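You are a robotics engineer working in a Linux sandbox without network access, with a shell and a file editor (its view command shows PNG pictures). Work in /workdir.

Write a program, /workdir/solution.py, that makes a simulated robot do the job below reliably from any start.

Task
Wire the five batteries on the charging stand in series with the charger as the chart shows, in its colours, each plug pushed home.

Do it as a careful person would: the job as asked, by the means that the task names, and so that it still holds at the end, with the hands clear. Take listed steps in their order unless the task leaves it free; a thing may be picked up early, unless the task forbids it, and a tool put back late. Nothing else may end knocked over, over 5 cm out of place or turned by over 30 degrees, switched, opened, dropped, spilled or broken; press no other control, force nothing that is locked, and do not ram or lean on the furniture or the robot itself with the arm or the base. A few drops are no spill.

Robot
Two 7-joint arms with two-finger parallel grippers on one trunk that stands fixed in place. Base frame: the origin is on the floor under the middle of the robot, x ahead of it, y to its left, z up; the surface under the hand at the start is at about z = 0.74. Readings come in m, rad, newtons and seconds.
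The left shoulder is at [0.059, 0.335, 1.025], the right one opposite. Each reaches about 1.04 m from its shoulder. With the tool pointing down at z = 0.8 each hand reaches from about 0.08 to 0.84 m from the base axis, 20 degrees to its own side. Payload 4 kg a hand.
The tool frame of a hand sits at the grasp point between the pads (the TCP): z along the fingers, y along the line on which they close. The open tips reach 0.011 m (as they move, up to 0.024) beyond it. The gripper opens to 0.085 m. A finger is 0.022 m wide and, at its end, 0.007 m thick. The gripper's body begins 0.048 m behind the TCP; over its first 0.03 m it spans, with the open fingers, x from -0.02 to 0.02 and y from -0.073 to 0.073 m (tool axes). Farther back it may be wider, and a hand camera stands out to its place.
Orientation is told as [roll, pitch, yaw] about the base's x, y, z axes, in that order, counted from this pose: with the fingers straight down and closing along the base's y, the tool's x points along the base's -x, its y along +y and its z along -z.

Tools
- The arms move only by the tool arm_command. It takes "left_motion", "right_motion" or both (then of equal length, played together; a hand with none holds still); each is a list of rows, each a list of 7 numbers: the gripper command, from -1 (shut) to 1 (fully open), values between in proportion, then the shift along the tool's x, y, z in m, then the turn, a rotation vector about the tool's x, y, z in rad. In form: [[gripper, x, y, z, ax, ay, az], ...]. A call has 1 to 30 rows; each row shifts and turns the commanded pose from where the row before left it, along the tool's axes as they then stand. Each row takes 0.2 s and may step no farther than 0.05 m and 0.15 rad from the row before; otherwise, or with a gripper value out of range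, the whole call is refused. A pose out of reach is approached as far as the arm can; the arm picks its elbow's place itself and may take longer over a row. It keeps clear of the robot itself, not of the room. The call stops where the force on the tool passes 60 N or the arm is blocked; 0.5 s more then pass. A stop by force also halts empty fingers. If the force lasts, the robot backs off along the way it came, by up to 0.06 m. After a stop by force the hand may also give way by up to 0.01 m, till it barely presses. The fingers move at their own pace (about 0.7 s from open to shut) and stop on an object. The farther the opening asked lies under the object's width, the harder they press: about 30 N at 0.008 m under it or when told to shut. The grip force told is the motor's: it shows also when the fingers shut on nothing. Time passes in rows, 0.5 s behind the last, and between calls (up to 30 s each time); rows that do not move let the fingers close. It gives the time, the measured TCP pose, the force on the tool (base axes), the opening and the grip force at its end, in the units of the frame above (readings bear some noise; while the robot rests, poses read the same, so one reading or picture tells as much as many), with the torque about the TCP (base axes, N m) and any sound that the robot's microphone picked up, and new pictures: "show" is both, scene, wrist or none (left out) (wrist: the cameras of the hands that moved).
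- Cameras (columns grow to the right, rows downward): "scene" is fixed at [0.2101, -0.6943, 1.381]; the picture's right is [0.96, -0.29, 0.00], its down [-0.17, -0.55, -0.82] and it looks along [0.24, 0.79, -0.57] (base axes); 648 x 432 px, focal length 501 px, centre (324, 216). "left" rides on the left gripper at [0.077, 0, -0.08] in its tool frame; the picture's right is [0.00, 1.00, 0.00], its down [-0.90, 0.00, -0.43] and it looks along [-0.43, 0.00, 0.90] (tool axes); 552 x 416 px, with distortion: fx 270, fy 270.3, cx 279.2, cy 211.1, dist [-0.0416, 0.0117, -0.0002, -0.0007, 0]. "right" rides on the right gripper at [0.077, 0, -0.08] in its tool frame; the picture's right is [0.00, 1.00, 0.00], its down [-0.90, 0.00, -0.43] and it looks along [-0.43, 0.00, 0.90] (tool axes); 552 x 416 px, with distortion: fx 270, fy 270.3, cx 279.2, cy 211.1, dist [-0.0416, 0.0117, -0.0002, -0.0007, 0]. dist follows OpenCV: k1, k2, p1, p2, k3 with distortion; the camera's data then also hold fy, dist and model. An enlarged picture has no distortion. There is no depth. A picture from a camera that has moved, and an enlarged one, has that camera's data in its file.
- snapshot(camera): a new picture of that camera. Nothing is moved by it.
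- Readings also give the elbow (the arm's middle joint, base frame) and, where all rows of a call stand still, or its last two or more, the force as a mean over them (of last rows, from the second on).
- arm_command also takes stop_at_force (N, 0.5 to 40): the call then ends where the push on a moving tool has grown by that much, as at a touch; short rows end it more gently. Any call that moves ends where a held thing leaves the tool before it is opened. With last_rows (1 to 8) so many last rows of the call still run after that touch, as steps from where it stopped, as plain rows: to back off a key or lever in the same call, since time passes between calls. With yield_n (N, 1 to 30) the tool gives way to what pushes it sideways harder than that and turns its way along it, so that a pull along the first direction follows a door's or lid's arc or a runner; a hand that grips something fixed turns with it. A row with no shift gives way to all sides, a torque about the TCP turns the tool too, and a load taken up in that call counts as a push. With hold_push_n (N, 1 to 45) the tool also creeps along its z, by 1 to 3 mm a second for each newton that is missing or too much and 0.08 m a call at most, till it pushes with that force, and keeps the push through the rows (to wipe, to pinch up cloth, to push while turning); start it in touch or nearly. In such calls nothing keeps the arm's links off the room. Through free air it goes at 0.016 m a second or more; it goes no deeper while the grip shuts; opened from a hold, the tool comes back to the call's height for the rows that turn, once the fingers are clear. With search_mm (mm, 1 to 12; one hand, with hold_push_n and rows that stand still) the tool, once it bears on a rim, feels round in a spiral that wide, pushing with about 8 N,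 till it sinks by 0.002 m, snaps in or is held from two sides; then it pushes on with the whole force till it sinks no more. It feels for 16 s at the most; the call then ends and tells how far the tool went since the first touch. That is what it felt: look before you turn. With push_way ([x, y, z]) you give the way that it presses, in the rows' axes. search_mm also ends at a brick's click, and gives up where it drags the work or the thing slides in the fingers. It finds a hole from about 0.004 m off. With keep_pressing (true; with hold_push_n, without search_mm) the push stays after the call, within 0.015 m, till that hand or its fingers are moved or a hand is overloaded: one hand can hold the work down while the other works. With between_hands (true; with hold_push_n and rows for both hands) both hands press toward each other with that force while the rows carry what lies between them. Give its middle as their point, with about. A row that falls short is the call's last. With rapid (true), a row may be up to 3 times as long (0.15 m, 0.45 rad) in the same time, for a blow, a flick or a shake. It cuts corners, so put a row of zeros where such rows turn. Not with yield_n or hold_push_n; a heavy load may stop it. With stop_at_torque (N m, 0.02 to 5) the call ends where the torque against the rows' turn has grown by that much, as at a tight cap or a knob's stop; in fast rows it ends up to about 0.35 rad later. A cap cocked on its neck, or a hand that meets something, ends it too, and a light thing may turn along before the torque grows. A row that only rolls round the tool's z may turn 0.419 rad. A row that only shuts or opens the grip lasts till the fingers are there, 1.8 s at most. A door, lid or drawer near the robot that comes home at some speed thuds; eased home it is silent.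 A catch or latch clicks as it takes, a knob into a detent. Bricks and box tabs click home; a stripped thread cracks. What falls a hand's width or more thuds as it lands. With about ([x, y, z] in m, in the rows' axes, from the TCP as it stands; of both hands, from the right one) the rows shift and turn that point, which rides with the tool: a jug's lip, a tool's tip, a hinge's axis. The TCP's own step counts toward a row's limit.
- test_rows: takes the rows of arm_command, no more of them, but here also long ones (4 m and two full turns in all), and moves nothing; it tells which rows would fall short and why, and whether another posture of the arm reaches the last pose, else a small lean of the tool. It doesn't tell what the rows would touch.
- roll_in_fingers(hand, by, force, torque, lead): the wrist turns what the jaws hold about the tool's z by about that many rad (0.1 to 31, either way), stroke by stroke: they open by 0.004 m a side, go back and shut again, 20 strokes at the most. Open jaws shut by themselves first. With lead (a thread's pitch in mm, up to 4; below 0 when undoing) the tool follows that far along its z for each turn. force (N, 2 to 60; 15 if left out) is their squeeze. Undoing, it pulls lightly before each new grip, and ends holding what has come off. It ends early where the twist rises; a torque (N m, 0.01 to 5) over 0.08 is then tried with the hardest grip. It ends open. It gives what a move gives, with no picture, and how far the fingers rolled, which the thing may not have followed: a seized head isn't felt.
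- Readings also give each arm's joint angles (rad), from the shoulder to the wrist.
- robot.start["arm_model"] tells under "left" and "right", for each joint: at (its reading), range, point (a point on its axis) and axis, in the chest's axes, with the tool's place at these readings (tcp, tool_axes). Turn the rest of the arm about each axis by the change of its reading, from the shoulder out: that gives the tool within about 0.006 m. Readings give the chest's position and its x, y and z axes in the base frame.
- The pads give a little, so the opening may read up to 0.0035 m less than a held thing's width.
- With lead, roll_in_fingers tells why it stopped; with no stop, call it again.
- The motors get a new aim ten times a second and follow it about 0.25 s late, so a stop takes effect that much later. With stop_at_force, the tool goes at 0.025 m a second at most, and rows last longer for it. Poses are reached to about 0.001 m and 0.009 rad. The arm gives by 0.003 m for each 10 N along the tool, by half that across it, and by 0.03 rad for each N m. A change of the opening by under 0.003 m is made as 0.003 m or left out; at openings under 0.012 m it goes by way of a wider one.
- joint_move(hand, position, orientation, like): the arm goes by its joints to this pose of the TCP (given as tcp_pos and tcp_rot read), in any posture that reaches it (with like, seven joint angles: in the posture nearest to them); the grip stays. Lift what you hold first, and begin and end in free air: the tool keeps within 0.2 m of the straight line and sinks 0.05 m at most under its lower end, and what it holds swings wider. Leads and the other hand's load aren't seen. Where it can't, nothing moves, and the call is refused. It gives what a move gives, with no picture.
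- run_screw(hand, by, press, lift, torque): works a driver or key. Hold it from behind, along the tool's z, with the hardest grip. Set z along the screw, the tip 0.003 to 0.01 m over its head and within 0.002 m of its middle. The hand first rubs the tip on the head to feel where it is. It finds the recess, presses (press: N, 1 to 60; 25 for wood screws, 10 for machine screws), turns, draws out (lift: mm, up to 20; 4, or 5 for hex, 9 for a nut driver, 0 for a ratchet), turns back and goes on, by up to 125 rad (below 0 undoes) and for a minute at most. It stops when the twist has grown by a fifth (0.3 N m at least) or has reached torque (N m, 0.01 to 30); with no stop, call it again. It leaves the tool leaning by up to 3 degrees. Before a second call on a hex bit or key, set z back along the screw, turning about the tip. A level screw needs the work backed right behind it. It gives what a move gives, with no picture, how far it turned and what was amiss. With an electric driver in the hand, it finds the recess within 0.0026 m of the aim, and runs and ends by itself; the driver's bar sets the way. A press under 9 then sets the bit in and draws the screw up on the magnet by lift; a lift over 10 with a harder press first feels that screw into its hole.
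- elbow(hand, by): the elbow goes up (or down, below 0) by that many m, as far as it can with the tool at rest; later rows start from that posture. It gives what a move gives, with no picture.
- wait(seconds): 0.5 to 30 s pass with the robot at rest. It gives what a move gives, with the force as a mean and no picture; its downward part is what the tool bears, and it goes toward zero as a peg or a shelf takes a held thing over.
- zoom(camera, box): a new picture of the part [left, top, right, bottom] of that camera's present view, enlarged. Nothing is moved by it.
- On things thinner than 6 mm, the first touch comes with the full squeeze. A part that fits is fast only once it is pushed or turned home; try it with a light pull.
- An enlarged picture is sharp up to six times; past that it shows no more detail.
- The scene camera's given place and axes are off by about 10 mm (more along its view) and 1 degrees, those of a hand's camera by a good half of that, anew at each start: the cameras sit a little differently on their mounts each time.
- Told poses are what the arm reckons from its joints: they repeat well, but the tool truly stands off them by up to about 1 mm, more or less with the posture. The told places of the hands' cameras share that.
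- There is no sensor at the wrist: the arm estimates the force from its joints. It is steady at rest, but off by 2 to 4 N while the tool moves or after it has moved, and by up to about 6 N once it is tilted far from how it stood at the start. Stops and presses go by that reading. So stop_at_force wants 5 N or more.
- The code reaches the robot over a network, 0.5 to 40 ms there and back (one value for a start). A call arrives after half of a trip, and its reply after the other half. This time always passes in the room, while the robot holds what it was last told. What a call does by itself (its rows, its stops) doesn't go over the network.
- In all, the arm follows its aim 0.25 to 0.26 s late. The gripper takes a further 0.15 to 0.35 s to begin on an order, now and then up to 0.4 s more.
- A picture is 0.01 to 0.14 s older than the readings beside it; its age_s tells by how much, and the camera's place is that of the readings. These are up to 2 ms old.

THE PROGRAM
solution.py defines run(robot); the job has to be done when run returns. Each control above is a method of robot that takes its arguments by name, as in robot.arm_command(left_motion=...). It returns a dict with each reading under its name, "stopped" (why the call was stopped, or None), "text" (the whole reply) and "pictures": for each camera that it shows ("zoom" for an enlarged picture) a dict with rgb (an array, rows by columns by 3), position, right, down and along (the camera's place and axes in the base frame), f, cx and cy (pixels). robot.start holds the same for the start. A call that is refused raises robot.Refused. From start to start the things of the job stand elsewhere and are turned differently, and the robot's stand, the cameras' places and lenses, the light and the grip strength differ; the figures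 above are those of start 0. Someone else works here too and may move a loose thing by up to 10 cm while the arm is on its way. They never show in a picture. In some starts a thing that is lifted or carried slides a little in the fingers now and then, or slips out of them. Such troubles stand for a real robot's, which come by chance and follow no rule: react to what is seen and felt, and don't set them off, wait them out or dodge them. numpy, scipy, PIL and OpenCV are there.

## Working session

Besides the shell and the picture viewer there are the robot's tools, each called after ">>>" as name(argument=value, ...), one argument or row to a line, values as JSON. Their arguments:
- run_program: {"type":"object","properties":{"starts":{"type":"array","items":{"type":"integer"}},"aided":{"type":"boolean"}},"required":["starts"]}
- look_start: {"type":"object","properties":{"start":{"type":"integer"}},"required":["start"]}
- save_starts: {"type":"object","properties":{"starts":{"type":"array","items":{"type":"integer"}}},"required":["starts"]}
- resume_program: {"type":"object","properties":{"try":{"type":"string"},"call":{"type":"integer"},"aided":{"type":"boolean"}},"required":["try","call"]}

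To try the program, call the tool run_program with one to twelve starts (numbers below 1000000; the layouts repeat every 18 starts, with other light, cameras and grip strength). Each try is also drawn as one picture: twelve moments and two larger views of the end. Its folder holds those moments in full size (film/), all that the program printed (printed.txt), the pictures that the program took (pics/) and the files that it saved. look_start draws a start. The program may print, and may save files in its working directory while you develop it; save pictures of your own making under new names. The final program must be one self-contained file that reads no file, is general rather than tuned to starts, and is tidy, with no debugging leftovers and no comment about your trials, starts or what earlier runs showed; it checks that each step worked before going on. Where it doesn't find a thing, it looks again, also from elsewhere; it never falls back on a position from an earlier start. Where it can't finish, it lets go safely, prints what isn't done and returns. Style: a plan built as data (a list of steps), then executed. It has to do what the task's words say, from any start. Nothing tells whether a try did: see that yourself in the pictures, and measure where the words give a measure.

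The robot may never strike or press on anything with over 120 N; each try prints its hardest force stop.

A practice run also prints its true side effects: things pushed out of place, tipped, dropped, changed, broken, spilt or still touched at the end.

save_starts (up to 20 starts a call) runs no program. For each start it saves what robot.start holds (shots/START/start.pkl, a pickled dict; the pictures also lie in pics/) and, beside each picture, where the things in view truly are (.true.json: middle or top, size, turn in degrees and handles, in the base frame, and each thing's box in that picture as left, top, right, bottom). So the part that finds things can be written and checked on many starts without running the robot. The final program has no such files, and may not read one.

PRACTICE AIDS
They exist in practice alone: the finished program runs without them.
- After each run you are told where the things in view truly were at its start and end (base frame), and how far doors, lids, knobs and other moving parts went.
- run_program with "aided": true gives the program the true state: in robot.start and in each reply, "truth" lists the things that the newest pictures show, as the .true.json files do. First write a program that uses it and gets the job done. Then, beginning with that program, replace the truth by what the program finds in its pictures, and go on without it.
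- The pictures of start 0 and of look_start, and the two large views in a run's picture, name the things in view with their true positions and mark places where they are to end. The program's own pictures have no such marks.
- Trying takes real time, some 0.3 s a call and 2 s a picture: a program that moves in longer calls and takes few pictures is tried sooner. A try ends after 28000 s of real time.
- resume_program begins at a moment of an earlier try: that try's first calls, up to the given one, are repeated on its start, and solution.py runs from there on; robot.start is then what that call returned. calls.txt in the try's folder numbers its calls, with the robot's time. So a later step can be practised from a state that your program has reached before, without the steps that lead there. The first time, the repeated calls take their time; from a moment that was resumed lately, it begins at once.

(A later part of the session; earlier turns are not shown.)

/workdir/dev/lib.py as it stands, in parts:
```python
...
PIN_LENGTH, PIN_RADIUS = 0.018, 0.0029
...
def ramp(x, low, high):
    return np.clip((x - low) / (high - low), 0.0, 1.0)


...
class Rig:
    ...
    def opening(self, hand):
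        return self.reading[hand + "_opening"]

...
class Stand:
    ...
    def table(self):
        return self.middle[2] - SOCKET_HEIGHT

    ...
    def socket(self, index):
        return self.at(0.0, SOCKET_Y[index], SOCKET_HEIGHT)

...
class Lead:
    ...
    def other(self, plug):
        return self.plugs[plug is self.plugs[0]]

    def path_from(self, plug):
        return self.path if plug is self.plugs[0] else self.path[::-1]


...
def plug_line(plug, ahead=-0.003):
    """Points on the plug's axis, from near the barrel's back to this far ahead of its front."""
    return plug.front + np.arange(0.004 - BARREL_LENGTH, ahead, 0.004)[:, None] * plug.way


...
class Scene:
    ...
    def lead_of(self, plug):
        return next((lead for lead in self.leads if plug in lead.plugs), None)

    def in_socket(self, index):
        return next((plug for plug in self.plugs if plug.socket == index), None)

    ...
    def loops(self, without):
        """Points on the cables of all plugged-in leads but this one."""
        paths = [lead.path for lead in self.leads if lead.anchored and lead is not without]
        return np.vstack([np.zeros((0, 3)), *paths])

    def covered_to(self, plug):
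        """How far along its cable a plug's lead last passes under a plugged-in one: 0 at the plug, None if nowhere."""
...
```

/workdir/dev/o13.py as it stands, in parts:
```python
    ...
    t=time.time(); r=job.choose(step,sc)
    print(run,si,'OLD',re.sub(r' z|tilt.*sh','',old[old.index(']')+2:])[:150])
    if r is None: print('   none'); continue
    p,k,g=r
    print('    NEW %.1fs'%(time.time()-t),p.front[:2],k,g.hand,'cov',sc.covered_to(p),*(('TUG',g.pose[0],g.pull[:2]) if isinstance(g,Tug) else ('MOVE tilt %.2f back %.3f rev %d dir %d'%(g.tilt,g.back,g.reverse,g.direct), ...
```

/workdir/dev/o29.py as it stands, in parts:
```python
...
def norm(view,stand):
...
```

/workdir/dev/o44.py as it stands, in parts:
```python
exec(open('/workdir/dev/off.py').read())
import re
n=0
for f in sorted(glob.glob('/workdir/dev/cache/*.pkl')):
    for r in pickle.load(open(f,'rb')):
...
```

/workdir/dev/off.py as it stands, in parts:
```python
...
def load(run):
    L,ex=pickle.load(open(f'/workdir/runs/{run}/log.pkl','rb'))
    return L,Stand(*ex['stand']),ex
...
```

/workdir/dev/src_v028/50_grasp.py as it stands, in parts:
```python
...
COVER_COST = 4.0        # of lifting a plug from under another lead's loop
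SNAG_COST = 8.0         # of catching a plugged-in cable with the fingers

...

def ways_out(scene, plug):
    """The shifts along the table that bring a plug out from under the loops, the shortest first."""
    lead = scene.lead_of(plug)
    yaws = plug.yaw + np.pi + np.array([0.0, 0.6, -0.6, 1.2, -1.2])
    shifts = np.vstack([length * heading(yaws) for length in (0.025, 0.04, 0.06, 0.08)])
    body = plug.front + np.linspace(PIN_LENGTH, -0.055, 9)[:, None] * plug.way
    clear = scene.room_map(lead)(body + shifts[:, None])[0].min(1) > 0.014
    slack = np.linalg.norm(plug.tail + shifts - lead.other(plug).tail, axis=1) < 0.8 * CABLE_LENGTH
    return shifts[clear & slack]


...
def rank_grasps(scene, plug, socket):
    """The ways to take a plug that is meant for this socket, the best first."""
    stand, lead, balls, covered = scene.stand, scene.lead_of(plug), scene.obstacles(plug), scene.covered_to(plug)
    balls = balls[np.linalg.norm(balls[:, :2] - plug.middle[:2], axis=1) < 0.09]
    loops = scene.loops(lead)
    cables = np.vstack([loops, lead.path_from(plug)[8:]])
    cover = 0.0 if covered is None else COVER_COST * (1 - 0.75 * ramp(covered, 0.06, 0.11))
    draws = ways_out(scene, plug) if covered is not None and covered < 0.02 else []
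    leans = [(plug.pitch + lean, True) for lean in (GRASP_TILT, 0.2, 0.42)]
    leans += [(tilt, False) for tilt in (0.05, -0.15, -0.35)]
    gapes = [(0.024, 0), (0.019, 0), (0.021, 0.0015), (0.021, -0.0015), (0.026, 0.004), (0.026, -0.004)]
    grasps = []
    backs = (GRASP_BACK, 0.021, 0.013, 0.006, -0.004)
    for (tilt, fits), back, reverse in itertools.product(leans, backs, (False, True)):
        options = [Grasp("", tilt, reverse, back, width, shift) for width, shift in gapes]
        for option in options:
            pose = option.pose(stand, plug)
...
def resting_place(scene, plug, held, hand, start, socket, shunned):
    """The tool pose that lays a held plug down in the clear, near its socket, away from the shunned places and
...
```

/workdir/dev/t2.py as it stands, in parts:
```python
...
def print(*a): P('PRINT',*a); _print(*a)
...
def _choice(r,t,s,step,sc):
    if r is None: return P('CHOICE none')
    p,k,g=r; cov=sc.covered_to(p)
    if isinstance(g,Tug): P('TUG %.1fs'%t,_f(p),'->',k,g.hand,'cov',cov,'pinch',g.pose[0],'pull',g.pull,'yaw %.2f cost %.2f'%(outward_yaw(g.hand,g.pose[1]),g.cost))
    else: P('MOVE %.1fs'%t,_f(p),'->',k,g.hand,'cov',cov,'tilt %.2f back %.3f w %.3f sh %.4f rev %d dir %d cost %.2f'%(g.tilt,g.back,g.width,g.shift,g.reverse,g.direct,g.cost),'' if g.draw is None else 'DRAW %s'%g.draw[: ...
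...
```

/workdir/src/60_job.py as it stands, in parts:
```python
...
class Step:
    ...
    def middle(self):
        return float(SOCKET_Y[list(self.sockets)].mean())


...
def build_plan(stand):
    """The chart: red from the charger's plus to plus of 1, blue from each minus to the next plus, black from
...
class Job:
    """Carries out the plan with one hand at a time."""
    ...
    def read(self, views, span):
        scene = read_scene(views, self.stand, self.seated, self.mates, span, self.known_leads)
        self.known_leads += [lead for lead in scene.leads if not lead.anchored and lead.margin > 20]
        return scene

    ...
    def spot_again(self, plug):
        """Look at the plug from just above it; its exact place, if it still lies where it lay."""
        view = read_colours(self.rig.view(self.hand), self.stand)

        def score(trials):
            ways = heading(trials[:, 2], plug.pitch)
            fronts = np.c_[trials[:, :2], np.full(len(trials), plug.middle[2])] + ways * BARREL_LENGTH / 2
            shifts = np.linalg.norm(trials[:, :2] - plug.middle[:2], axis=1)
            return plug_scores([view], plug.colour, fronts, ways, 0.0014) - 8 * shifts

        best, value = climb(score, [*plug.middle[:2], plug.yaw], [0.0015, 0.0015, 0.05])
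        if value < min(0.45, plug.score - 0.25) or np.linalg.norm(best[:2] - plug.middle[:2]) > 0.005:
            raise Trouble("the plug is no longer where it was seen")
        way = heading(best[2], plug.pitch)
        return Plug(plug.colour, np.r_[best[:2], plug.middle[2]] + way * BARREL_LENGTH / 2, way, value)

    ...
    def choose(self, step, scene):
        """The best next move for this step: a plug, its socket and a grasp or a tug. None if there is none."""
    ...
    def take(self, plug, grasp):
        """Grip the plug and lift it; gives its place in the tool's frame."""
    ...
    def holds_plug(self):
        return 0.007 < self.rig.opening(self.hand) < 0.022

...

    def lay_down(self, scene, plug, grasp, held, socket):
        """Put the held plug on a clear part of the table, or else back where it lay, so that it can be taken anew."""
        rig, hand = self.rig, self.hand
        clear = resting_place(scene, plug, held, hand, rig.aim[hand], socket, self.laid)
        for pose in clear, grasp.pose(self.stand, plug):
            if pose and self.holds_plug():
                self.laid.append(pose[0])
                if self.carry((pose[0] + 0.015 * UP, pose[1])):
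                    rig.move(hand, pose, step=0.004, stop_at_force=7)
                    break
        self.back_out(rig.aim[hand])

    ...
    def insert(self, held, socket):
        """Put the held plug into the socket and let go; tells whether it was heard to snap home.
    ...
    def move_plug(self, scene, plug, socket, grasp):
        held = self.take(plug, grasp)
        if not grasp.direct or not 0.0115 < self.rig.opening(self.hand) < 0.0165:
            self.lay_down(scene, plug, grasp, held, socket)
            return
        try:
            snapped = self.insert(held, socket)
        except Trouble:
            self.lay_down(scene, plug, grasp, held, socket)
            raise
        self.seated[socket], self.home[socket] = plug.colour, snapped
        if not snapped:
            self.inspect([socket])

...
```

```bash
cd /workdir; cp dev/src_v028/60_job.py src/60_job.py; python3 - <<'EOF'
def sub(p,old,new):
    s=open(p).read(); assert s.count(old)==1,old; open(p,'w').write(s.replace(old,new))
p='src/50_grasp.py'
sub(p,'''def ways_out(scene, plug):
''','''def hooks_itself(lead, plug, shift=np.zeros(3)):
    """Whether a plug, after this shift, lies under its own cable where that comes from a socket. If it is lifted
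    there, its pin takes the cable along and pinches it against the battery."""
    offsets = lead.path_from(plug)[len(lead.path) // 2:, None] - plug_line(plug, PIN_LENGTH) - shift
    return lead.anchored and bool(((np.linalg.norm(offsets[..., :2], axis=2) < 0.014) & (offsets[..., 2] > 0.006)).any())


def ways_out(scene, plug):
''')
sub(p,'''    return shifts[clear & slack]
''','''    return [shift for shift in shifts[clear & slack] if not hooks_itself(lead, plug, shift)]
''')
sub(p,'''    loops = scene.loops(lead)
    cables = np.vstack([loops, lead.path_from(plug)[8:]])
    cover = 0.0 if covered is None else COVER_COST * (1 - 0.75 * ramp(covered, 0.06, 0.11))
    draws = ways_out(scene, plug) if covered is not None and covered < 0.02 else []
''','''    loops, hooked = scene.loops(lead), hooks_itself(lead, plug)
    cables = np.vstack([loops, lead.path_from(plug)[8:]])
    cover = SNAG_COST * hooked + (0.0 if covered is None else COVER_COST * (1 - 0.75 * ramp(covered, 0.06, 0.11)))
    draws = ways_out(scene, plug) if (hooked if covered is None else covered < 0.02) else []
''')
sub(p,"# of catching a plugged-in cable with the fingers","# of catching a plugged-in cable with the fingers or the pin")
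p='src/60_job.py'
sub(p,"plug.middle[:2]) > 0.005:","plug.middle[:2]) > 0.007:")
sub(p,'''    def lay_down(self, scene, plug, grasp, held, socket):
        """Put the held plug on a clear part of the table, or else back where it lay, so that it can be taken anew."""
        rig, hand = self.rig, self.hand
        clear = resting_place(scene, plug, held, hand, rig.aim[hand], socket, self.laid)
        for pose in clear, grasp.pose(self.stand, plug):
            if pose and self.holds_plug():
''','''    def lay_down(self, *poses):
        """Put the held plug on the table, at the first of these poses that it gets to, so that it can be taken anew."""
        rig, hand = self.rig, self.hand
        for pose in poses:
            if pose and self.holds_plug():
''')
sub(p,'''        held = self.take(plug, grasp)
        if not grasp.direct or not 0.0115 < self.rig.opening(self.hand) < 0.0165:
            self.lay_down(scene, plug, grasp, held, socket)
            return
        try:
            snapped = self.insert(held, socket)
        except Trouble:
            self.lay_down(scene, plug, grasp, held, socket)
            raise
''','''        """Take a plug to its socket or, if it is not held well for that, to a clear part of the table. One that
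        does not go in is put back where it was lifted."""
        held, (at, axes) = self.take(plug, grasp), grasp.pose(self.stand, plug)
        lifted = (at if grasp.draw is None else at + grasp.draw), axes
        clear = resting_place(scene, plug, held, self.hand, lifted, socket, self.laid)
        if not grasp.direct or not 0.0115 < self.rig.opening(self.hand) < 0.0165:
            self.lay_down(clear, lifted)
            return
        try:
            snapped = self.insert(held, socket)
        except Trouble:
            self.lay_down(lifted, clear)
            raise
''')
EOF
awk 'length>120' src/*.py
cat > dev/o45.py <<'EOF'
# compare choices on cached scenes where hooks_itself
exec(open('/workdir/dev/off.py').read())
import re
for f in sorted(glob.glob('/workdir/dev/cache/*.pkl')):
    for r in pickle.load(open(f,'rb')):
        sc=r['scene']; first=sc.in_socket(r['mates'][r['socket']]); lead=sc.lead_of(first)
        if not lead: continue
        plug=lead.other(first)
        if not hooks_itself(lead,plug): continue
        step=[s for s in build_plan(sc.stand) if r['socket'] in s.sockets][0]
        job=Job.__new__(Job); job.stand=sc.stand; job.seated=r['seated']; job.mates=r['mates']; job.failures=[]; job.tugs=0; job.laid=[]; job.random=np.random.default_rng(0); job.hand='left'
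        p,k,g=job.choose(step,sc)
        print(r['run'],r['si'],'OLD',re.sub(r' z|tilt.*sh','',r['old'][r['old'].index(']')+2:])[:150])
        print('    NEW',k,g.hand,'cov',sc.covered_to(p),*(('TUG',g.pose[0],g.pull[:2]) if isinstance(g,Tug) else ('MOVE tilt %.2f back %.3f rev %d dir %d'%(g.tilt,g.back,g.reverse,g.direct),g.draw)),'cost %.2f'%g.cost)
EOF
python3 dev/o45.py
```

```text
    return lead.anchored and bool(((np.linalg.norm(offsets[..., :2], axis=2) < 0.014) & (offsets[..., 2] > 0.006)).any())
026_start21006 23 OLD TUG 1.7s bla(0.519,-0.258,0.747 y-29 p0 s0.83) -> 9 left cov None pinch [ 0.452  -0.2187  0.7673] pull [-0.0919 -0.0919  0.    ] yaw -0.52 cost 2.17
    NEW 9 left cov None TUG [ 0.452  -0.2187  0.7673] [-0.1201  0.0497] cost 2.92
026_start21006 27 OLD MOVE 0.5s bla(0.446,-0.176,0.746 y20 p0 s0.75) -> 9 right cov None  0.0000 rev 0 dir 1 cost 0.17 
    NEW 9 left cov None MOVE tilt 0.30 back 0.017 rev 0 dir 1 [-0.0561 -0.0213  0.    ] cost 0.66
028_start31115 10 OLD TUG 2.2s bla(0.569,-0.173,0.746 y19 p0 s0.75) -> 11 right cov 0.055 pinch [ 0.4118 -0.1845  0.7896] pull [ 0.0707 -0.0707  0.    ] yaw 1.13 cost 13.24
    NEW 11 right cov 0.055 TUG [ 0.4118 -0.1845  0.7896] [ 0.0707 -0.0707] cost 13.24
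028_start31136 7 OLD MOVE 0.3s blu(0.515,-0.043,0.748 y-71 p0 s0.78) -> 5 right cov None  0.0000 rev 0 dir 1 cost 0.06 
    NEW 5 right cov None MOVE tilt 0.30 back 0.017 rev 0 dir 1 [-0.0477  0.0364  0.    ] cost 0.55
029_start32090 7 OLD MOVE 3.4s blu(0.545,-0.024,0.747 y-62 p0 s0.81) -> 5 right cov 0.075  0.0000 rev 0 dir 1 cost 3.26 
    NEW 5 left cov 0.075 TUG [0.468  0.0309 0.7651] [-0.0153 -0.037 ] cost 4.12
```

```bash
cd /workdir; python3 - <<'EOF'
def sub(p,old,new):
    s=open(p).read(); assert s.count(old)==1,old; open(p,'w').write(s.replace(old,new))
sub('src/50_grasp.py','''    return lead.anchored and bool(((np.linalg.norm(offsets[..., :2], axis=2) < 0.014) & (offsets[..., 2] > 0.006)).any())
''','''    above = (np.linalg.norm(offsets[..., :2], axis=2) < 0.014) & (offsets[..., 2] > 0.006)
    return lead.anchored and bool(above.any())
''')
EOF
awk 'length>120' src/*.py; bash dev/build.sh t2; python3 -c "print([s%18 for s in (32090,31136,33008,33026,33044,33062,33079,33097,33084,33104,33124,33149)])"
```

```text
[14, 14, 14, 14, 14, 14, 13, 13, 0, 2, 4, 11]
```

>>> run_program(
  starts=[32090,31136,33008,33026,33044,33062,33079,33097,33084,33104,33124,33149],
)

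```text
start 32090: the program ran to its end; ended at 1014 s after 556 calls; force stops 0; side effects: none; picture: runs/030_start32090/film.png
truly, at the start (base frame, m): red lead middle [0.485, 0.185, 0.743]; red plug middle [0.574, 0.229, 0.747], turned -76.0 degrees; red plug middle [0.584, 0.189, 0.747], turned -76.0 degrees; blue lead middle [0.42, 0.352, 0.743]; blue plug middle [0.52, 0.357, 0.747], turned -99.0 degrees; blue plug middle [0.513, 0.316, 0.747], turned -99.0 degrees; blue lead middle [0.446, 0.042, 0.747]; blue plug middle [0.52, 0.113, 0.747], turned -55.0 degrees; blue plug middle [0.542, 0.066, 0.748], turned -64.0 degrees; blue lead middle [0.439, 0.033, 0.743]; blue plug middle [0.539, 0.02, 0.747], turned -109.0 degrees; blue plug middle [0.522, -0.022, 0.747], turned -111.0 degrees; blue lead middle [0.433, -0.237, 0.743]; blue plug middle [0.532, -0.221, 0.747], turned -93.0 degrees; blue plug middle [0.53, -0.263, 0.747], turned -93.0 degrees; black lead middle [0.405, -0.143, 0.743]
truly, at the end (base frame, m): red lead middle [0.535, 0.278, 0.787]; red plug middle [0.63, 0.32, 0.802], turned -90.0 degrees; red plug middle [0.63, 0.234, 0.802], turned -90.0 degrees; blue lead middle [0.534, 0.17, 0.786]; blue plug middle [0.63, 0.198, 0.802], turned -90.0 degrees; blue plug middle [0.63, 0.146, 0.802], turned -90.0 degrees; blue lead middle [0.535, 0.065, 0.787]; blue plug middle [0.63, 0.11, 0.802], turned -90.0 degrees; blue plug middle [0.63, 0.022, 0.802], turned -90.0 degrees; blue lead middle [0.551, 0.033, 0.813]; blue plug middle [0.63, 0.058, 0.802], turned -91.0 degrees; blue plug middle [0.63, -0.03, 0.802], turned -90.0 degrees; blue lead middle [0.535, -0.11, 0.784]; blue plug middle [0.63, -0.066, 0.802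], turned -90.0 degrees; blue plug middle [0.63, -0.154, 0.802], turned -90.0 degrees; black lead middle [0.553, -0.172, 0.794]
The blue plug for minus of battery 3: the plug did not snap home. Looking again.
All twelve plugs are home, wired as the chart shows.
real 1482

start 31136: the program ran to its end; ended at 827 s after 469 calls; force stops 0; side effects: none; picture: runs/030_start31136/film.png
truly, at the start (base frame, m): red lead middle [0.485, 0.185, 0.743]; red plug middle [0.574, 0.229, 0.747], turned -76.0 degrees; red plug middle [0.584, 0.189, 0.747], turned -76.0 degrees; blue lead middle [0.42, 0.352, 0.743]; blue plug middle [0.52, 0.357, 0.747], turned -99.0 degrees; blue plug middle [0.513, 0.316, 0.747], turned -99.0 degrees; blue lead middle [0.446, 0.042, 0.747]; blue plug middle [0.52, 0.113, 0.747], turned -55.0 degrees; blue plug middle [0.542, 0.066, 0.748], turned -64.0 degrees; blue lead middle [0.439, 0.033, 0.743]; blue plug middle [0.539, 0.02, 0.747], turned -109.0 degrees; blue plug middle [0.522, -0.022, 0.747], turned -111.0 degrees; blue lead middle [0.433, -0.237, 0.743]; blue plug middle [0.532, -0.221, 0.747], turned -93.0 degrees; blue plug middle [0.53, -0.263, 0.747], turned -93.0 degrees; black lead middle [0.405, -0.143, 0.743]
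truly, at the end (base frame, m): red lead middle [0.535, 0.278, 0.787]; red plug middle [0.63, 0.32, 0.802], turned -90.0 degrees; blue lead middle [0.534, 0.17, 0.786]; blue plug middle [0.63, 0.198, 0.802], turned -90.0 degrees; blue plug middle [0.63, 0.146, 0.802], turned -90.0 degrees; blue lead middle [0.537, 0.065, 0.78]; blue plug middle [0.63, 0.11, 0.802], turned -90.0 degrees; blue plug middle [0.63, 0.022, 0.802], turned -90.0 degrees; blue lead middle [0.539, 0.015, 0.786]; blue plug middle [0.63, 0.058, 0.802], turned -89.0 degrees; blue plug middle [0.63, -0.03, 0.802], turned -90.0 degrees; blue lead middle [0.536, -0.111, 0.783]; blue plug middle [0.63, -0.066, 0.802], turned -90.0 degrees; blue plug middle [0.63, -0.154, 0.802], turned -90.0 degrees; black lead middle [0.552, -0.172, 0.793]; black plug middle [0.63, -0.118, 0.802], turned -90.0 degrees
All twelve plugs are home, wired as the chart shows.
real 1261

start 33008: the program ran to its end; ended at 751 s after 442 calls; force stops 0; side effects: none; picture: runs/030_start33008/film.png
truly, at the start (base frame, m): red lead middle [0.485, 0.185, 0.743]; red plug middle [0.574, 0.229, 0.747], turned -76.0 degrees; red plug middle [0.584, 0.189, 0.747], turned -76.0 degrees; blue lead middle [0.42, 0.352, 0.743]; blue plug middle [0.52, 0.357, 0.747], turned -99.0 degrees; blue plug middle [0.513, 0.316, 0.747], turned -99.0 degrees; blue lead middle [0.446, 0.042, 0.747]; blue plug middle [0.52, 0.113, 0.747], turned -55.0 degrees; blue plug middle [0.542, 0.066, 0.748], turned -64.0 degrees; blue lead middle [0.439, 0.033, 0.743]; blue plug middle [0.539, 0.02, 0.747], turned -109.0 degrees; blue plug middle [0.522, -0.022, 0.747], turned -111.0 degrees; blue lead middle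 [0.433, -0.237, 0.743]; blue plug middle [0.532, -0.221, 0.747], turned -93.0 degrees; blue plug middle [0.53, -0.263, 0.747], turned -93.0 degrees; black lead middle [0.405, -0.143, 0.743]
truly, at the end (base frame, m): red lead middle [0.535, 0.278, 0.787]; blue lead middle [0.534, 0.17, 0.786]; blue plug middle [0.63, 0.198, 0.802], turned -90.0 degrees; blue plug middle [0.63, 0.146, 0.802], turned -90.0 degrees; blue lead middle [0.535, 0.065, 0.786]; blue plug middle [0.63, 0.11, 0.802], turned -90.0 degrees; blue plug middle [0.63, 0.022, 0.802], turned -90.0 degrees; blue lead middle [0.573, 0.045, 0.796]; blue plug middle [0.63, 0.058, 0.802], turned -90.0 degrees; blue plug middle [0.63, -0.03, 0.802], turned -90.0 degrees; blue lead middle [0.535, -0.11, 0.786]; blue plug middle [0.63, -0.066, 0.802], turned -90.0 degrees; blue plug middle [0.63, -0.154, 0.802], turned -90.0 degrees; black lead middle [0.553, -0.173, 0.794]; black plug middle [0.63, -0.118, 0.802], turned -90.0 degrees; black plug middle [0.63, -0.24, 0.802], turned -90.0 degrees
All twelve plugs are home, wired as the chart shows.
real 1202

start 33026: the program ran to its end; ended at 854 s after 484 calls; force stops 0; side effects: none; picture: runs/030_start33026/film.png
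truly, at the start (base frame, m): red lead middle [0.485, 0.185, 0.743]; red plug middle [0.574, 0.229, 0.747], turned -76.0 degrees; red plug middle [0.584, 0.189, 0.747], turned -76.0 degrees; blue lead middle [0.42, 0.352, 0.743]; blue plug middle [0.52, 0.357, 0.747], turned -99.0 degrees; blue plug middle [0.513, 0.316, 0.747], turned -99.0 degrees; blue lead middle [0.446, 0.042, 0.747]; blue plug middle [0.52, 0.113, 0.747], turned -55.0 degrees; blue plug middle [0.542, 0.066, 0.748], turned -64.0 degrees; blue lead middle [0.439, 0.033, 0.743]; blue plug middle [0.539, 0.02, 0.747], turned -109.0 degrees; blue plug middle [0.522, -0.022, 0.747], turned -111.0 degrees; blue lead middle [0.433, -0.237, 0.743]; blue plug middle [0.532, -0.221, 0.747], turned -93.0 degrees; blue plug middle [0.53, -0.263, 0.747], turned -93.0 degrees; black lead middle [0.405, -0.143, 0.743]
truly, at the end (base frame, m): red lead middle [0.535, 0.278, 0.787]; red plug middle [0.63, 0.32, 0.802], turned -90.0 degrees; red plug middle [0.63, 0.234, 0.802], turned -90.0 degrees; blue lead middle [0.534, 0.171, 0.786]; blue plug middle [0.63, 0.198, 0.802], turned -90.0 degrees; blue plug middle [0.63, 0.146, 0.802], turned -90.0 degrees; blue lead middle [0.537, 0.066, 0.78]; blue plug middle [0.63, 0.11, 0.802], turned -90.0 degrees; blue plug middle [0.63, 0.022, 0.802], turned -90.0 degrees; blue lead middle [0.539, 0.018, 0.789]; blue plug middle [0.63, 0.058, 0.802], turned -90.0 degrees; blue plug middle [0.63, -0.03, 0.802], turned -90.0 degrees; blue lead middle [0.536, -0.111, 0.782]; blue plug middle [0.63, -0.066, 0.802], turned -89.0 degrees; blue plug middle [0.63, -0.154, 0.802], turned -90.0 degrees; black lead middle [0.551, -0.173, 0.793]
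All twelve plugs are home, wired as the chart shows.
real 1356

start 33044: the program ran to its end; ended at 746 s after 440 calls; force stops 0; side effects: none; picture: runs/030_start33044/film.png
truly, at the start (base frame, m): red lead middle [0.485, 0.185, 0.743]; red plug middle [0.574, 0.229, 0.747], turned -76.0 degrees; red plug middle [0.584, 0.189, 0.747], turned -76.0 degrees; blue lead middle [0.42, 0.352, 0.743]; blue plug middle [0.52, 0.357, 0.747], turned -99.0 degrees; blue plug middle [0.513, 0.316, 0.747], turned -99.0 degrees; blue lead middle [0.446, 0.042, 0.747]; blue plug middle [0.52, 0.113, 0.747], turned -55.0 degrees; blue plug middle [0.542, 0.066, 0.748], turned -64.0 degrees; blue lead middle [0.439, 0.033, 0.743]; blue plug middle [0.539, 0.02, 0.747], turned -109.0 degrees; blue plug middle [0.522, -0.022, 0.747], turned -111.0 degrees; blue lead middle [0.433, -0.237, 0.743]; blue plug middle [0.532, -0.221, 0.747], turned -93.0 degrees; blue plug middle [0.53, -0.263, 0.747], turned -93.0 degrees; black lead middle [0.405, -0.143, 0.743]
truly, at the end (base frame, m): red lead middle [0.535, 0.278, 0.786]; red plug middle [0.63, 0.32, 0.802], turned -90.0 degrees; red plug middle [0.63, 0.234, 0.802], turned -90.0 degrees; blue lead middle [0.534, 0.17, 0.785]; blue plug middle [0.63, 0.198, 0.802], turned -90.0 degrees; blue plug middle [0.63, 0.146, 0.802], turned -90.0 degrees; blue lead middle [0.535, 0.065, 0.786]; blue plug middle [0.63, 0.11, 0.802], turned -90.0 degrees; blue plug middle [0.63, 0.022, 0.802], turned -90.0 degrees; blue lead middle [0.573, 0.045, 0.797]; blue plug middle [0.63, 0.057, 0.802], turned -89.0 degrees; blue plug middle [0.63, -0.03, 0.802], turned -91.0 degrees; blue lead middle [0.535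, -0.11, 0.785]; blue plug middle [0.63, -0.066, 0.802], turned -90.0 degrees; blue plug middle [0.63, -0.154, 0.802], turned -90.0 degrees; black lead middle [0.552, -0.173, 0.793]
All twelve plugs are home, wired as the chart shows.
real 1165

start 33062: the program ran to its end; ended at 755 s after 442 calls; force stops 0; side effects: none; picture: runs/030_start33062/film.png
truly, at the start (base frame, m): red lead middle [0.485, 0.185, 0.743]; red plug middle [0.574, 0.229, 0.747], turned -76.0 degrees; red plug middle [0.584, 0.189, 0.747], turned -76.0 degrees; blue lead middle [0.42, 0.352, 0.743]; blue plug middle [0.52, 0.357, 0.747], turned -99.0 degrees; blue plug middle [0.513, 0.316, 0.747], turned -99.0 degrees; blue lead middle [0.446, 0.042, 0.747]; blue plug middle [0.52, 0.113, 0.747], turned -55.0 degrees; blue plug middle [0.542, 0.066, 0.748], turned -64.0 degrees; blue lead middle [0.439, 0.033, 0.743]; blue plug middle [0.539, 0.02, 0.747], turned -109.0 degrees; blue plug middle [0.522, -0.022, 0.747], turned -111.0 degrees; blue lead middle [0.433, -0.237, 0.743]; blue plug middle [0.532, -0.221, 0.747], turned -93.0 degrees; blue plug middle [0.53, -0.263, 0.747], turned -93.0 degrees; black lead middle [0.405, -0.143, 0.743]
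truly, at the end (base frame, m): red lead middle [0.535, 0.278, 0.786]; red plug middle [0.63, 0.32, 0.802], turned -90.0 degrees; red plug middle [0.63, 0.234, 0.802], turned -90.0 degrees; blue lead middle [0.534, 0.17, 0.786]; blue plug middle [0.63, 0.198, 0.802], turned -90.0 degrees; blue plug middle [0.63, 0.146, 0.802], turned -90.0 degrees; blue lead middle [0.536, 0.064, 0.785]; blue plug middle [0.63, 0.11, 0.802], turned -90.0 degrees; blue plug middle [0.63, 0.022, 0.802], turned -90.0 degrees; blue lead middle [0.573, 0.046, 0.787]; blue plug middle [0.63, 0.058, 0.802], turned -90.0 degrees; blue plug middle [0.63, -0.03, 0.802], turned -91.0 degrees; blue lead middle [0.536, -0.111, 0.782]; blue plug middle [0.63, -0.066, 0.802], turned -90.0 degrees; blue plug middle [0.63, -0.154, 0.802], turned -90.0 degrees; black lead middle [0.55, -0.173, 0.793]
All twelve plugs are home, wired as the chart shows.
real 1226

start 33079: the program ran to its end; ended at 844 s after 484 calls; force stops 0; side effects: none; picture: runs/030_start33079/film.png
truly, at the start (base frame, m): red lead middle [0.469, 0.147, 0.743]; red plug middle [0.568, 0.16, 0.747], turned -94.0 degrees; red plug middle [0.565, 0.119, 0.747], turned -94.0 degrees; blue lead middle [0.397, 0.225, 0.743]; blue plug middle [0.495, 0.243, 0.747], turned -92.0 degrees; blue plug middle [0.494, 0.201, 0.747], turned -92.0 degrees; blue lead middle [0.471, -0.012, 0.745]; blue plug middle [0.555, 0.049, 0.747], turned -65.0 degrees; blue plug middle [0.564, 0.008, 0.747], turned -63.0 degrees; blue lead middle [0.455, -0.065, 0.745]; blue plug middle [0.552, -0.049, 0.747], turned -91.0 degrees; blue plug middle [0.553, -0.079, 0.747], turned -88.0 degrees; blue lead middle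 [0.458, -0.318, 0.743]; blue plug middle [0.558, -0.311, 0.747], turned -98.0 degrees; blue plug middle [0.552, -0.353, 0.747], turned -98.0 degrees; black lead middle [0.433, -0.176, 0.743]
truly, at the end (base frame, m): red lead middle [0.549, 0.223, 0.782]; blue lead middle [0.536, 0.121, 0.78]; blue plug middle [0.63, 0.148, 0.802], turned -90.0 degrees; blue plug middle [0.629, 0.096, 0.802], turned -90.0 degrees; blue lead middle [0.538, 0.015, 0.777]; blue plug middle [0.63, 0.06, 0.802], turned -90.0 degrees; blue plug middle [0.63, -0.028, 0.802], turned -90.0 degrees; blue lead middle [0.549, -0.03, 0.783]; blue plug middle [0.63, 0.008, 0.802], turned -89.0 degrees; blue plug middle [0.629, -0.08, 0.802], turned -90.0 degrees; blue lead middle [0.535, -0.16, 0.785]; blue plug middle [0.63, -0.116, 0.802], turned -90.0 degrees; blue plug middle [0.63, -0.204, 0.802], turned -90.0 degrees; black lead middle [0.537, -0.228, 0.787]; black plug middle [0.63, -0.168, 0.802], turned -90.0 degrees; black plug middle [0.63, -0.29, 0.802], turned -90.0 degrees
The blue plug for minus of battery 3: the plug did not come up freely with the fingers. Looking again.
All twelve plugs are home, wired as the chart shows.
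real 1278

start 33097: the program ran to its end; ended at 885 s after 503 calls; force stops 0; side effects: none; picture: runs/030_start33097/film.png
truly, at the start (base frame, m): red lead middle [0.469, 0.147, 0.743]; red plug middle [0.568, 0.16, 0.747], turned -94.0 degrees; red plug middle [0.565, 0.119, 0.747], turned -94.0 degrees; blue lead middle [0.397, 0.225, 0.743]; blue plug middle [0.495, 0.243, 0.747], turned -92.0 degrees; blue plug middle [0.494, 0.201, 0.747], turned -92.0 degrees; blue lead middle [0.471, -0.012, 0.745]; blue plug middle [0.555, 0.049, 0.747], turned -65.0 degrees; blue plug middle [0.564, 0.008, 0.747], turned -63.0 degrees; blue lead middle [0.455, -0.065, 0.745]; blue plug middle [0.552, -0.049, 0.747], turned -91.0 degrees; blue plug middle [0.553, -0.079, 0.747], turned -88.0 degrees; blue lead middle [0.458, -0.318, 0.743]; blue plug middle [0.558, -0.311, 0.747], turned -98.0 degrees; blue plug middle [0.552, -0.353, 0.747], turned -98.0 degrees; black lead middle [0.433, -0.176, 0.743]
truly, at the end (base frame, m): red lead middle [0.535, 0.224, 0.788]; red plug middle [0.63, 0.184, 0.802], turned -90.0 degrees; blue lead middle [0.536, 0.121, 0.78]; blue plug middle [0.63, 0.148, 0.802], turned -90.0 degrees; blue plug middle [0.63, 0.096, 0.802], turned -90.0 degrees; blue lead middle [0.536, 0.014, 0.785]; blue plug middle [0.63, 0.06, 0.802], turned -90.0 degrees; blue plug middle [0.63, -0.028, 0.802], turned -90.0 degrees; blue lead middle [0.535, -0.037, 0.787]; blue plug middle [0.63, 0.008, 0.802], turned -90.0 degrees; blue plug middle [0.63, -0.08, 0.802], turned -90.0 degrees; blue lead middle [0.535, -0.16, 0.786]; blue plug middle [0.63, -0.116, 0.802], turned -90.0 degrees; blue plug middle [0.63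, -0.204, 0.802], turned -90.0 degrees; black lead middle [0.537, -0.228, 0.788]; black plug middle [0.63, -0.168, 0.802], turned -90.0 degrees
The blue plug for minus of battery 3: something is in the way of the fingers. Looking again.
All twelve plugs are home, wired as the chart shows.
real 1352

start 33084: the program ran to its end; ended at 869 s after 499 calls; force stops 0; side effects: none; picture: runs/030_start33084/film.png
truly, at the start (base frame, m): red lead middle [0.326, 0.207, 0.743]; red plug middle [0.42, 0.239, 0.747], turned -81.0 degrees; red plug middle [0.424, 0.21, 0.747], turned -77.0 degrees; blue lead middle [0.262, 0.2, 0.745]; blue plug middle [0.344, 0.258, 0.747], turned -66.0 degrees; blue plug middle [0.362, 0.211, 0.747], turned -73.0 degrees; blue lead middle [0.392, 0.082, 0.743]; blue plug middle [0.491, 0.098, 0.747], turned -93.0 degrees; blue plug middle [0.488, 0.056, 0.747], turned -93.0 degrees; blue lead middle [0.319, -0.042, 0.743]; blue plug middle [0.408, 0.003, 0.747], turned -74.0 degrees; blue plug middle [0.419, -0.038, 0.747], turned -78.0 degrees; blue lead middle [0.318, -0.215, 0.743]; blue plug middle [0.418, -0.22, 0.747], turned -105.0 degrees; blue plug middle [0.407, -0.26, 0.747], turned -105.0 degrees; black lead middle [0.29, -0.159, 0.746]
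truly, at the end (base frame, m): red lead middle [0.435, 0.278, 0.787]; red plug middle [0.53, 0.32, 0.802], turned -90.0 degrees; red plug middle [0.53, 0.234, 0.802], turned -90.0 degrees; blue lead middle [0.434, 0.17, 0.788]; blue plug middle [0.53, 0.198, 0.802], turned -89.0 degrees; blue plug middle [0.53, 0.146, 0.802], turned -90.0 degrees; blue lead middle [0.435, 0.065, 0.786]; blue plug middle [0.53, 0.11, 0.802], turned -90.0 degrees; blue plug middle [0.53, 0.022, 0.802], turned -90.0 degrees; blue lead middle [0.435, 0.015, 0.787]; blue plug middle [0.53, 0.058, 0.802], turned -90.0 degrees; blue plug middle [0.53, -0.03, 0.802], turned -90.0 degrees; blue lead middle [0.44, -0.11, 0.804]; blue plug middle [0.529, -0.066, 0.802], turned -90.0 degrees; blue plug middle [0.53, -0.154, 0.802], turned -90.0 degrees; black lead middle [0.466, -0.211, 0.803]
The black plug for minus of the charger: the hand does not get there. Looking again.
All twelve plugs are home, wired as the chart shows.
real 1281

start 33104: the program ran to its end; ended at 782 s after 442 calls; force stops 0; side effects: none; picture: runs/030_start33104/film.png
truly, at the start (base frame, m): red lead middle [0.365, 0.01, 0.743]; red plug middle [0.454, 0.054, 0.747], turned -76.0 degrees; red plug middle [0.464, 0.013, 0.747], turned -76.0 degrees; blue lead middle [0.413, 0.177, 0.743]; blue plug middle [0.509, 0.149, 0.747], turned -119.0 degrees; blue plug middle [0.488, 0.112, 0.747], turned -119.0 degrees; blue lead middle [0.364, -0.08, 0.746]; blue plug middle [0.443, -0.034, 0.749], turned 130.0 degrees; blue plug middle [0.46, -0.059, 0.747], turned 96.0 degrees; blue lead middle [0.424, -0.146, 0.743]; blue plug middle [0.524, -0.149, 0.747], turned -101.0 degrees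; blue plug middle [0.514, -0.188, 0.747], turned -104.0 degrees; blue lead middle [0.36, -0.404, 0.746]; blue plug middle [0.456, -0.407, 0.747], turned 95.0 degrees; blue plug middle [0.449, -0.435, 0.749], turned 61.0 degrees; black lead middle [0.417, -0.294, 0.743]
truly, at the end (base frame, m): red lead middle [0.485, 0.128, 0.785]; red plug middle [0.58, 0.17, 0.802], turned -90.0 degrees; red plug middle [0.58, 0.084, 0.802], turned -89.0 degrees; blue lead middle [0.484, 0.021, 0.787]; blue plug middle [0.58, 0.048, 0.802], turned -91.0 degrees; blue plug middle [0.58, -0.004, 0.802], turned -90.0 degrees; blue lead middle [0.484, -0.138, 0.797]; blue plug middle [0.58, -0.18, 0.802], turned 90.0 degrees; blue plug middle [0.58, -0.092, 0.802], turned 89.0 degrees; blue lead middle [0.485, -0.083, 0.786]; blue plug middle [0.58, -0.04, 0.802], turned -90.0 degrees; blue plug middle [0.58, -0.128, 0.802], turned -90.0 degrees; blue lead middle [0.495, -0.262, 0.795]; blue plug middle [0.58, -0.304, 0.802], turned -89.0 degrees; blue plug middle [0.58, -0.216, 0.802], turned 90.0 degrees; black lead middle [0.487, -0.327, 0.789]
All twelve plugs are home, wired as the chart shows.
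real 1158

start 33124: the program ran to its end; ended at 832 s after 470 calls; force stops 0; side effects: none; picture: runs/030_start33124/film.png
truly, at the start (base frame, m): red lead middle [0.292, 0.191, 0.743]; red plug middle [0.391, 0.2, 0.747], turned -97.0 degrees; red plug middle [0.386, 0.158, 0.747], turned -97.0 degrees; blue lead middle [0.377, 0.384, 0.743]; blue plug middle [0.476, 0.397, 0.747], turned -95.0 degrees; blue plug middle [0.472, 0.355, 0.747], turned -95.0 degrees; blue lead middle [0.38, 0.14, 0.744]; blue plug middle [0.464, 0.183, 0.747], turned -67.0 degrees; blue plug middle [0.48, 0.145, 0.747], turned -67.0 degrees; blue lead middle [0.386, 0.052, 0.743]; blue plug middle [0.483, 0.077, 0.747], turned -88.0 degrees; blue plug middle [0.484, 0.035, 0.747], turned -88.0 degrees; blue lead middle [0.313, -0.211, 0.745]; blue plug middle [0.413, -0.2, 0.747], turned -95.0 degrees; blue plug middle [0.408, -0.243, 0.747], turned -97.0 degrees; black lead middle [0.37, -0.178, 0.743]
truly, at the end (base frame, m): red lead middle [0.448, 0.275, 0.782]; red plug middle [0.53, 0.32, 0.802], turned -90.0 degrees; red plug middle [0.53, 0.234, 0.802], turned -90.0 degrees; blue lead middle [0.434, 0.171, 0.786]; blue plug middle [0.53, 0.198, 0.802], turned -91.0 degrees; blue plug middle [0.53, 0.146, 0.802], turned -90.0 degrees; blue lead middle [0.437, 0.075, 0.785]; blue plug middle [0.53, 0.11, 0.802], turned -90.0 degrees; blue plug middle [0.53, 0.022, 0.802], turned -90.0 degrees; blue lead middle [0.435, 0.015, 0.788]; blue plug middle [0.53, 0.058, 0.802], turned -90.0 degrees; blue plug middle [0.53, -0.03, 0.802], turned -90.0 degrees; blue lead middle [0.436, -0.11, 0.784]; blue plug middle [0.53, -0.066, 0.802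], turned -90.0 degrees; blue plug middle [0.53, -0.154, 0.802], turned -90.0 degrees; black lead middle [0.452, -0.173, 0.795]
All twelve plugs are home, wired as the chart shows.
real 1271

start 33149: the program ran to its end; ended at 720 s after 448 calls; force stops 0; side effects: none; picture: runs/030_start33149/film.png
truly, at the start (base frame, m): red lead middle [0.401, 0.199, 0.743]; red plug middle [0.5, 0.195, 0.747], turned -104.0 degrees; red plug middle [0.49, 0.154, 0.747], turned -104.0 degrees; blue lead middle [0.449, 0.365, 0.743]; blue plug middle [0.544, 0.332, 0.747], turned -121.0 degrees; blue plug middle [0.522, 0.297, 0.747], turned -121.0 degrees; blue lead middle [0.381, 0.056, 0.743]; blue plug middle [0.477, 0.081, 0.747], turned -88.0 degrees; blue plug middle [0.479, 0.039, 0.747], turned -88.0 degrees; blue lead middle [0.424, -0.051, 0.743]; blue plug middle [0.524, -0.045, 0.747], turned -99.0 degrees; blue plug middle [0.518, -0.087, 0.747], turned -99.0 degrees; blue lead middle [0.428, -0.326, 0.743]; blue plug middle [0.523, -0.294, 0.747], turned -84.0 degrees; blue plug middle [0.527, -0.336, 0.747], turned -84.0 degrees; black lead middle [0.346, -0.15, 0.743]
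truly, at the end (base frame, m): red lead middle [0.485, 0.228, 0.788]; red plug middle [0.58, 0.184, 0.802], turned -91.0 degrees; blue lead middle [0.484, 0.12, 0.786]; blue plug middle [0.58, 0.148, 0.802], turned -90.0 degrees; blue plug middle [0.58, 0.096, 0.802], turned -90.0 degrees; blue lead middle [0.488, 0.015, 0.778]; blue plug middle [0.58, 0.06, 0.802], turned -90.0 degrees; blue plug middle [0.58, -0.028, 0.802], turned -90.0 degrees; blue lead middle [0.485, -0.035, 0.786]; blue plug middle [0.58, 0.008, 0.802], turned -90.0 degrees; blue plug middle [0.58, -0.08, 0.802], turned -90.0 degrees; blue lead middle [0.488, -0.175, 0.792]; blue plug middle [0.58, -0.116, 0.802], turned -89.0 degrees; blue plug middle [0.58, -0.204, 0.802], turned -90.0 degrees; black lead middle [0.487, -0.228, 0.791]; black plug middle [0.58, -0.168, 0.802], turned -90.0 degrees
All twelve plugs are home, wired as the chart shows.
real 1111
```

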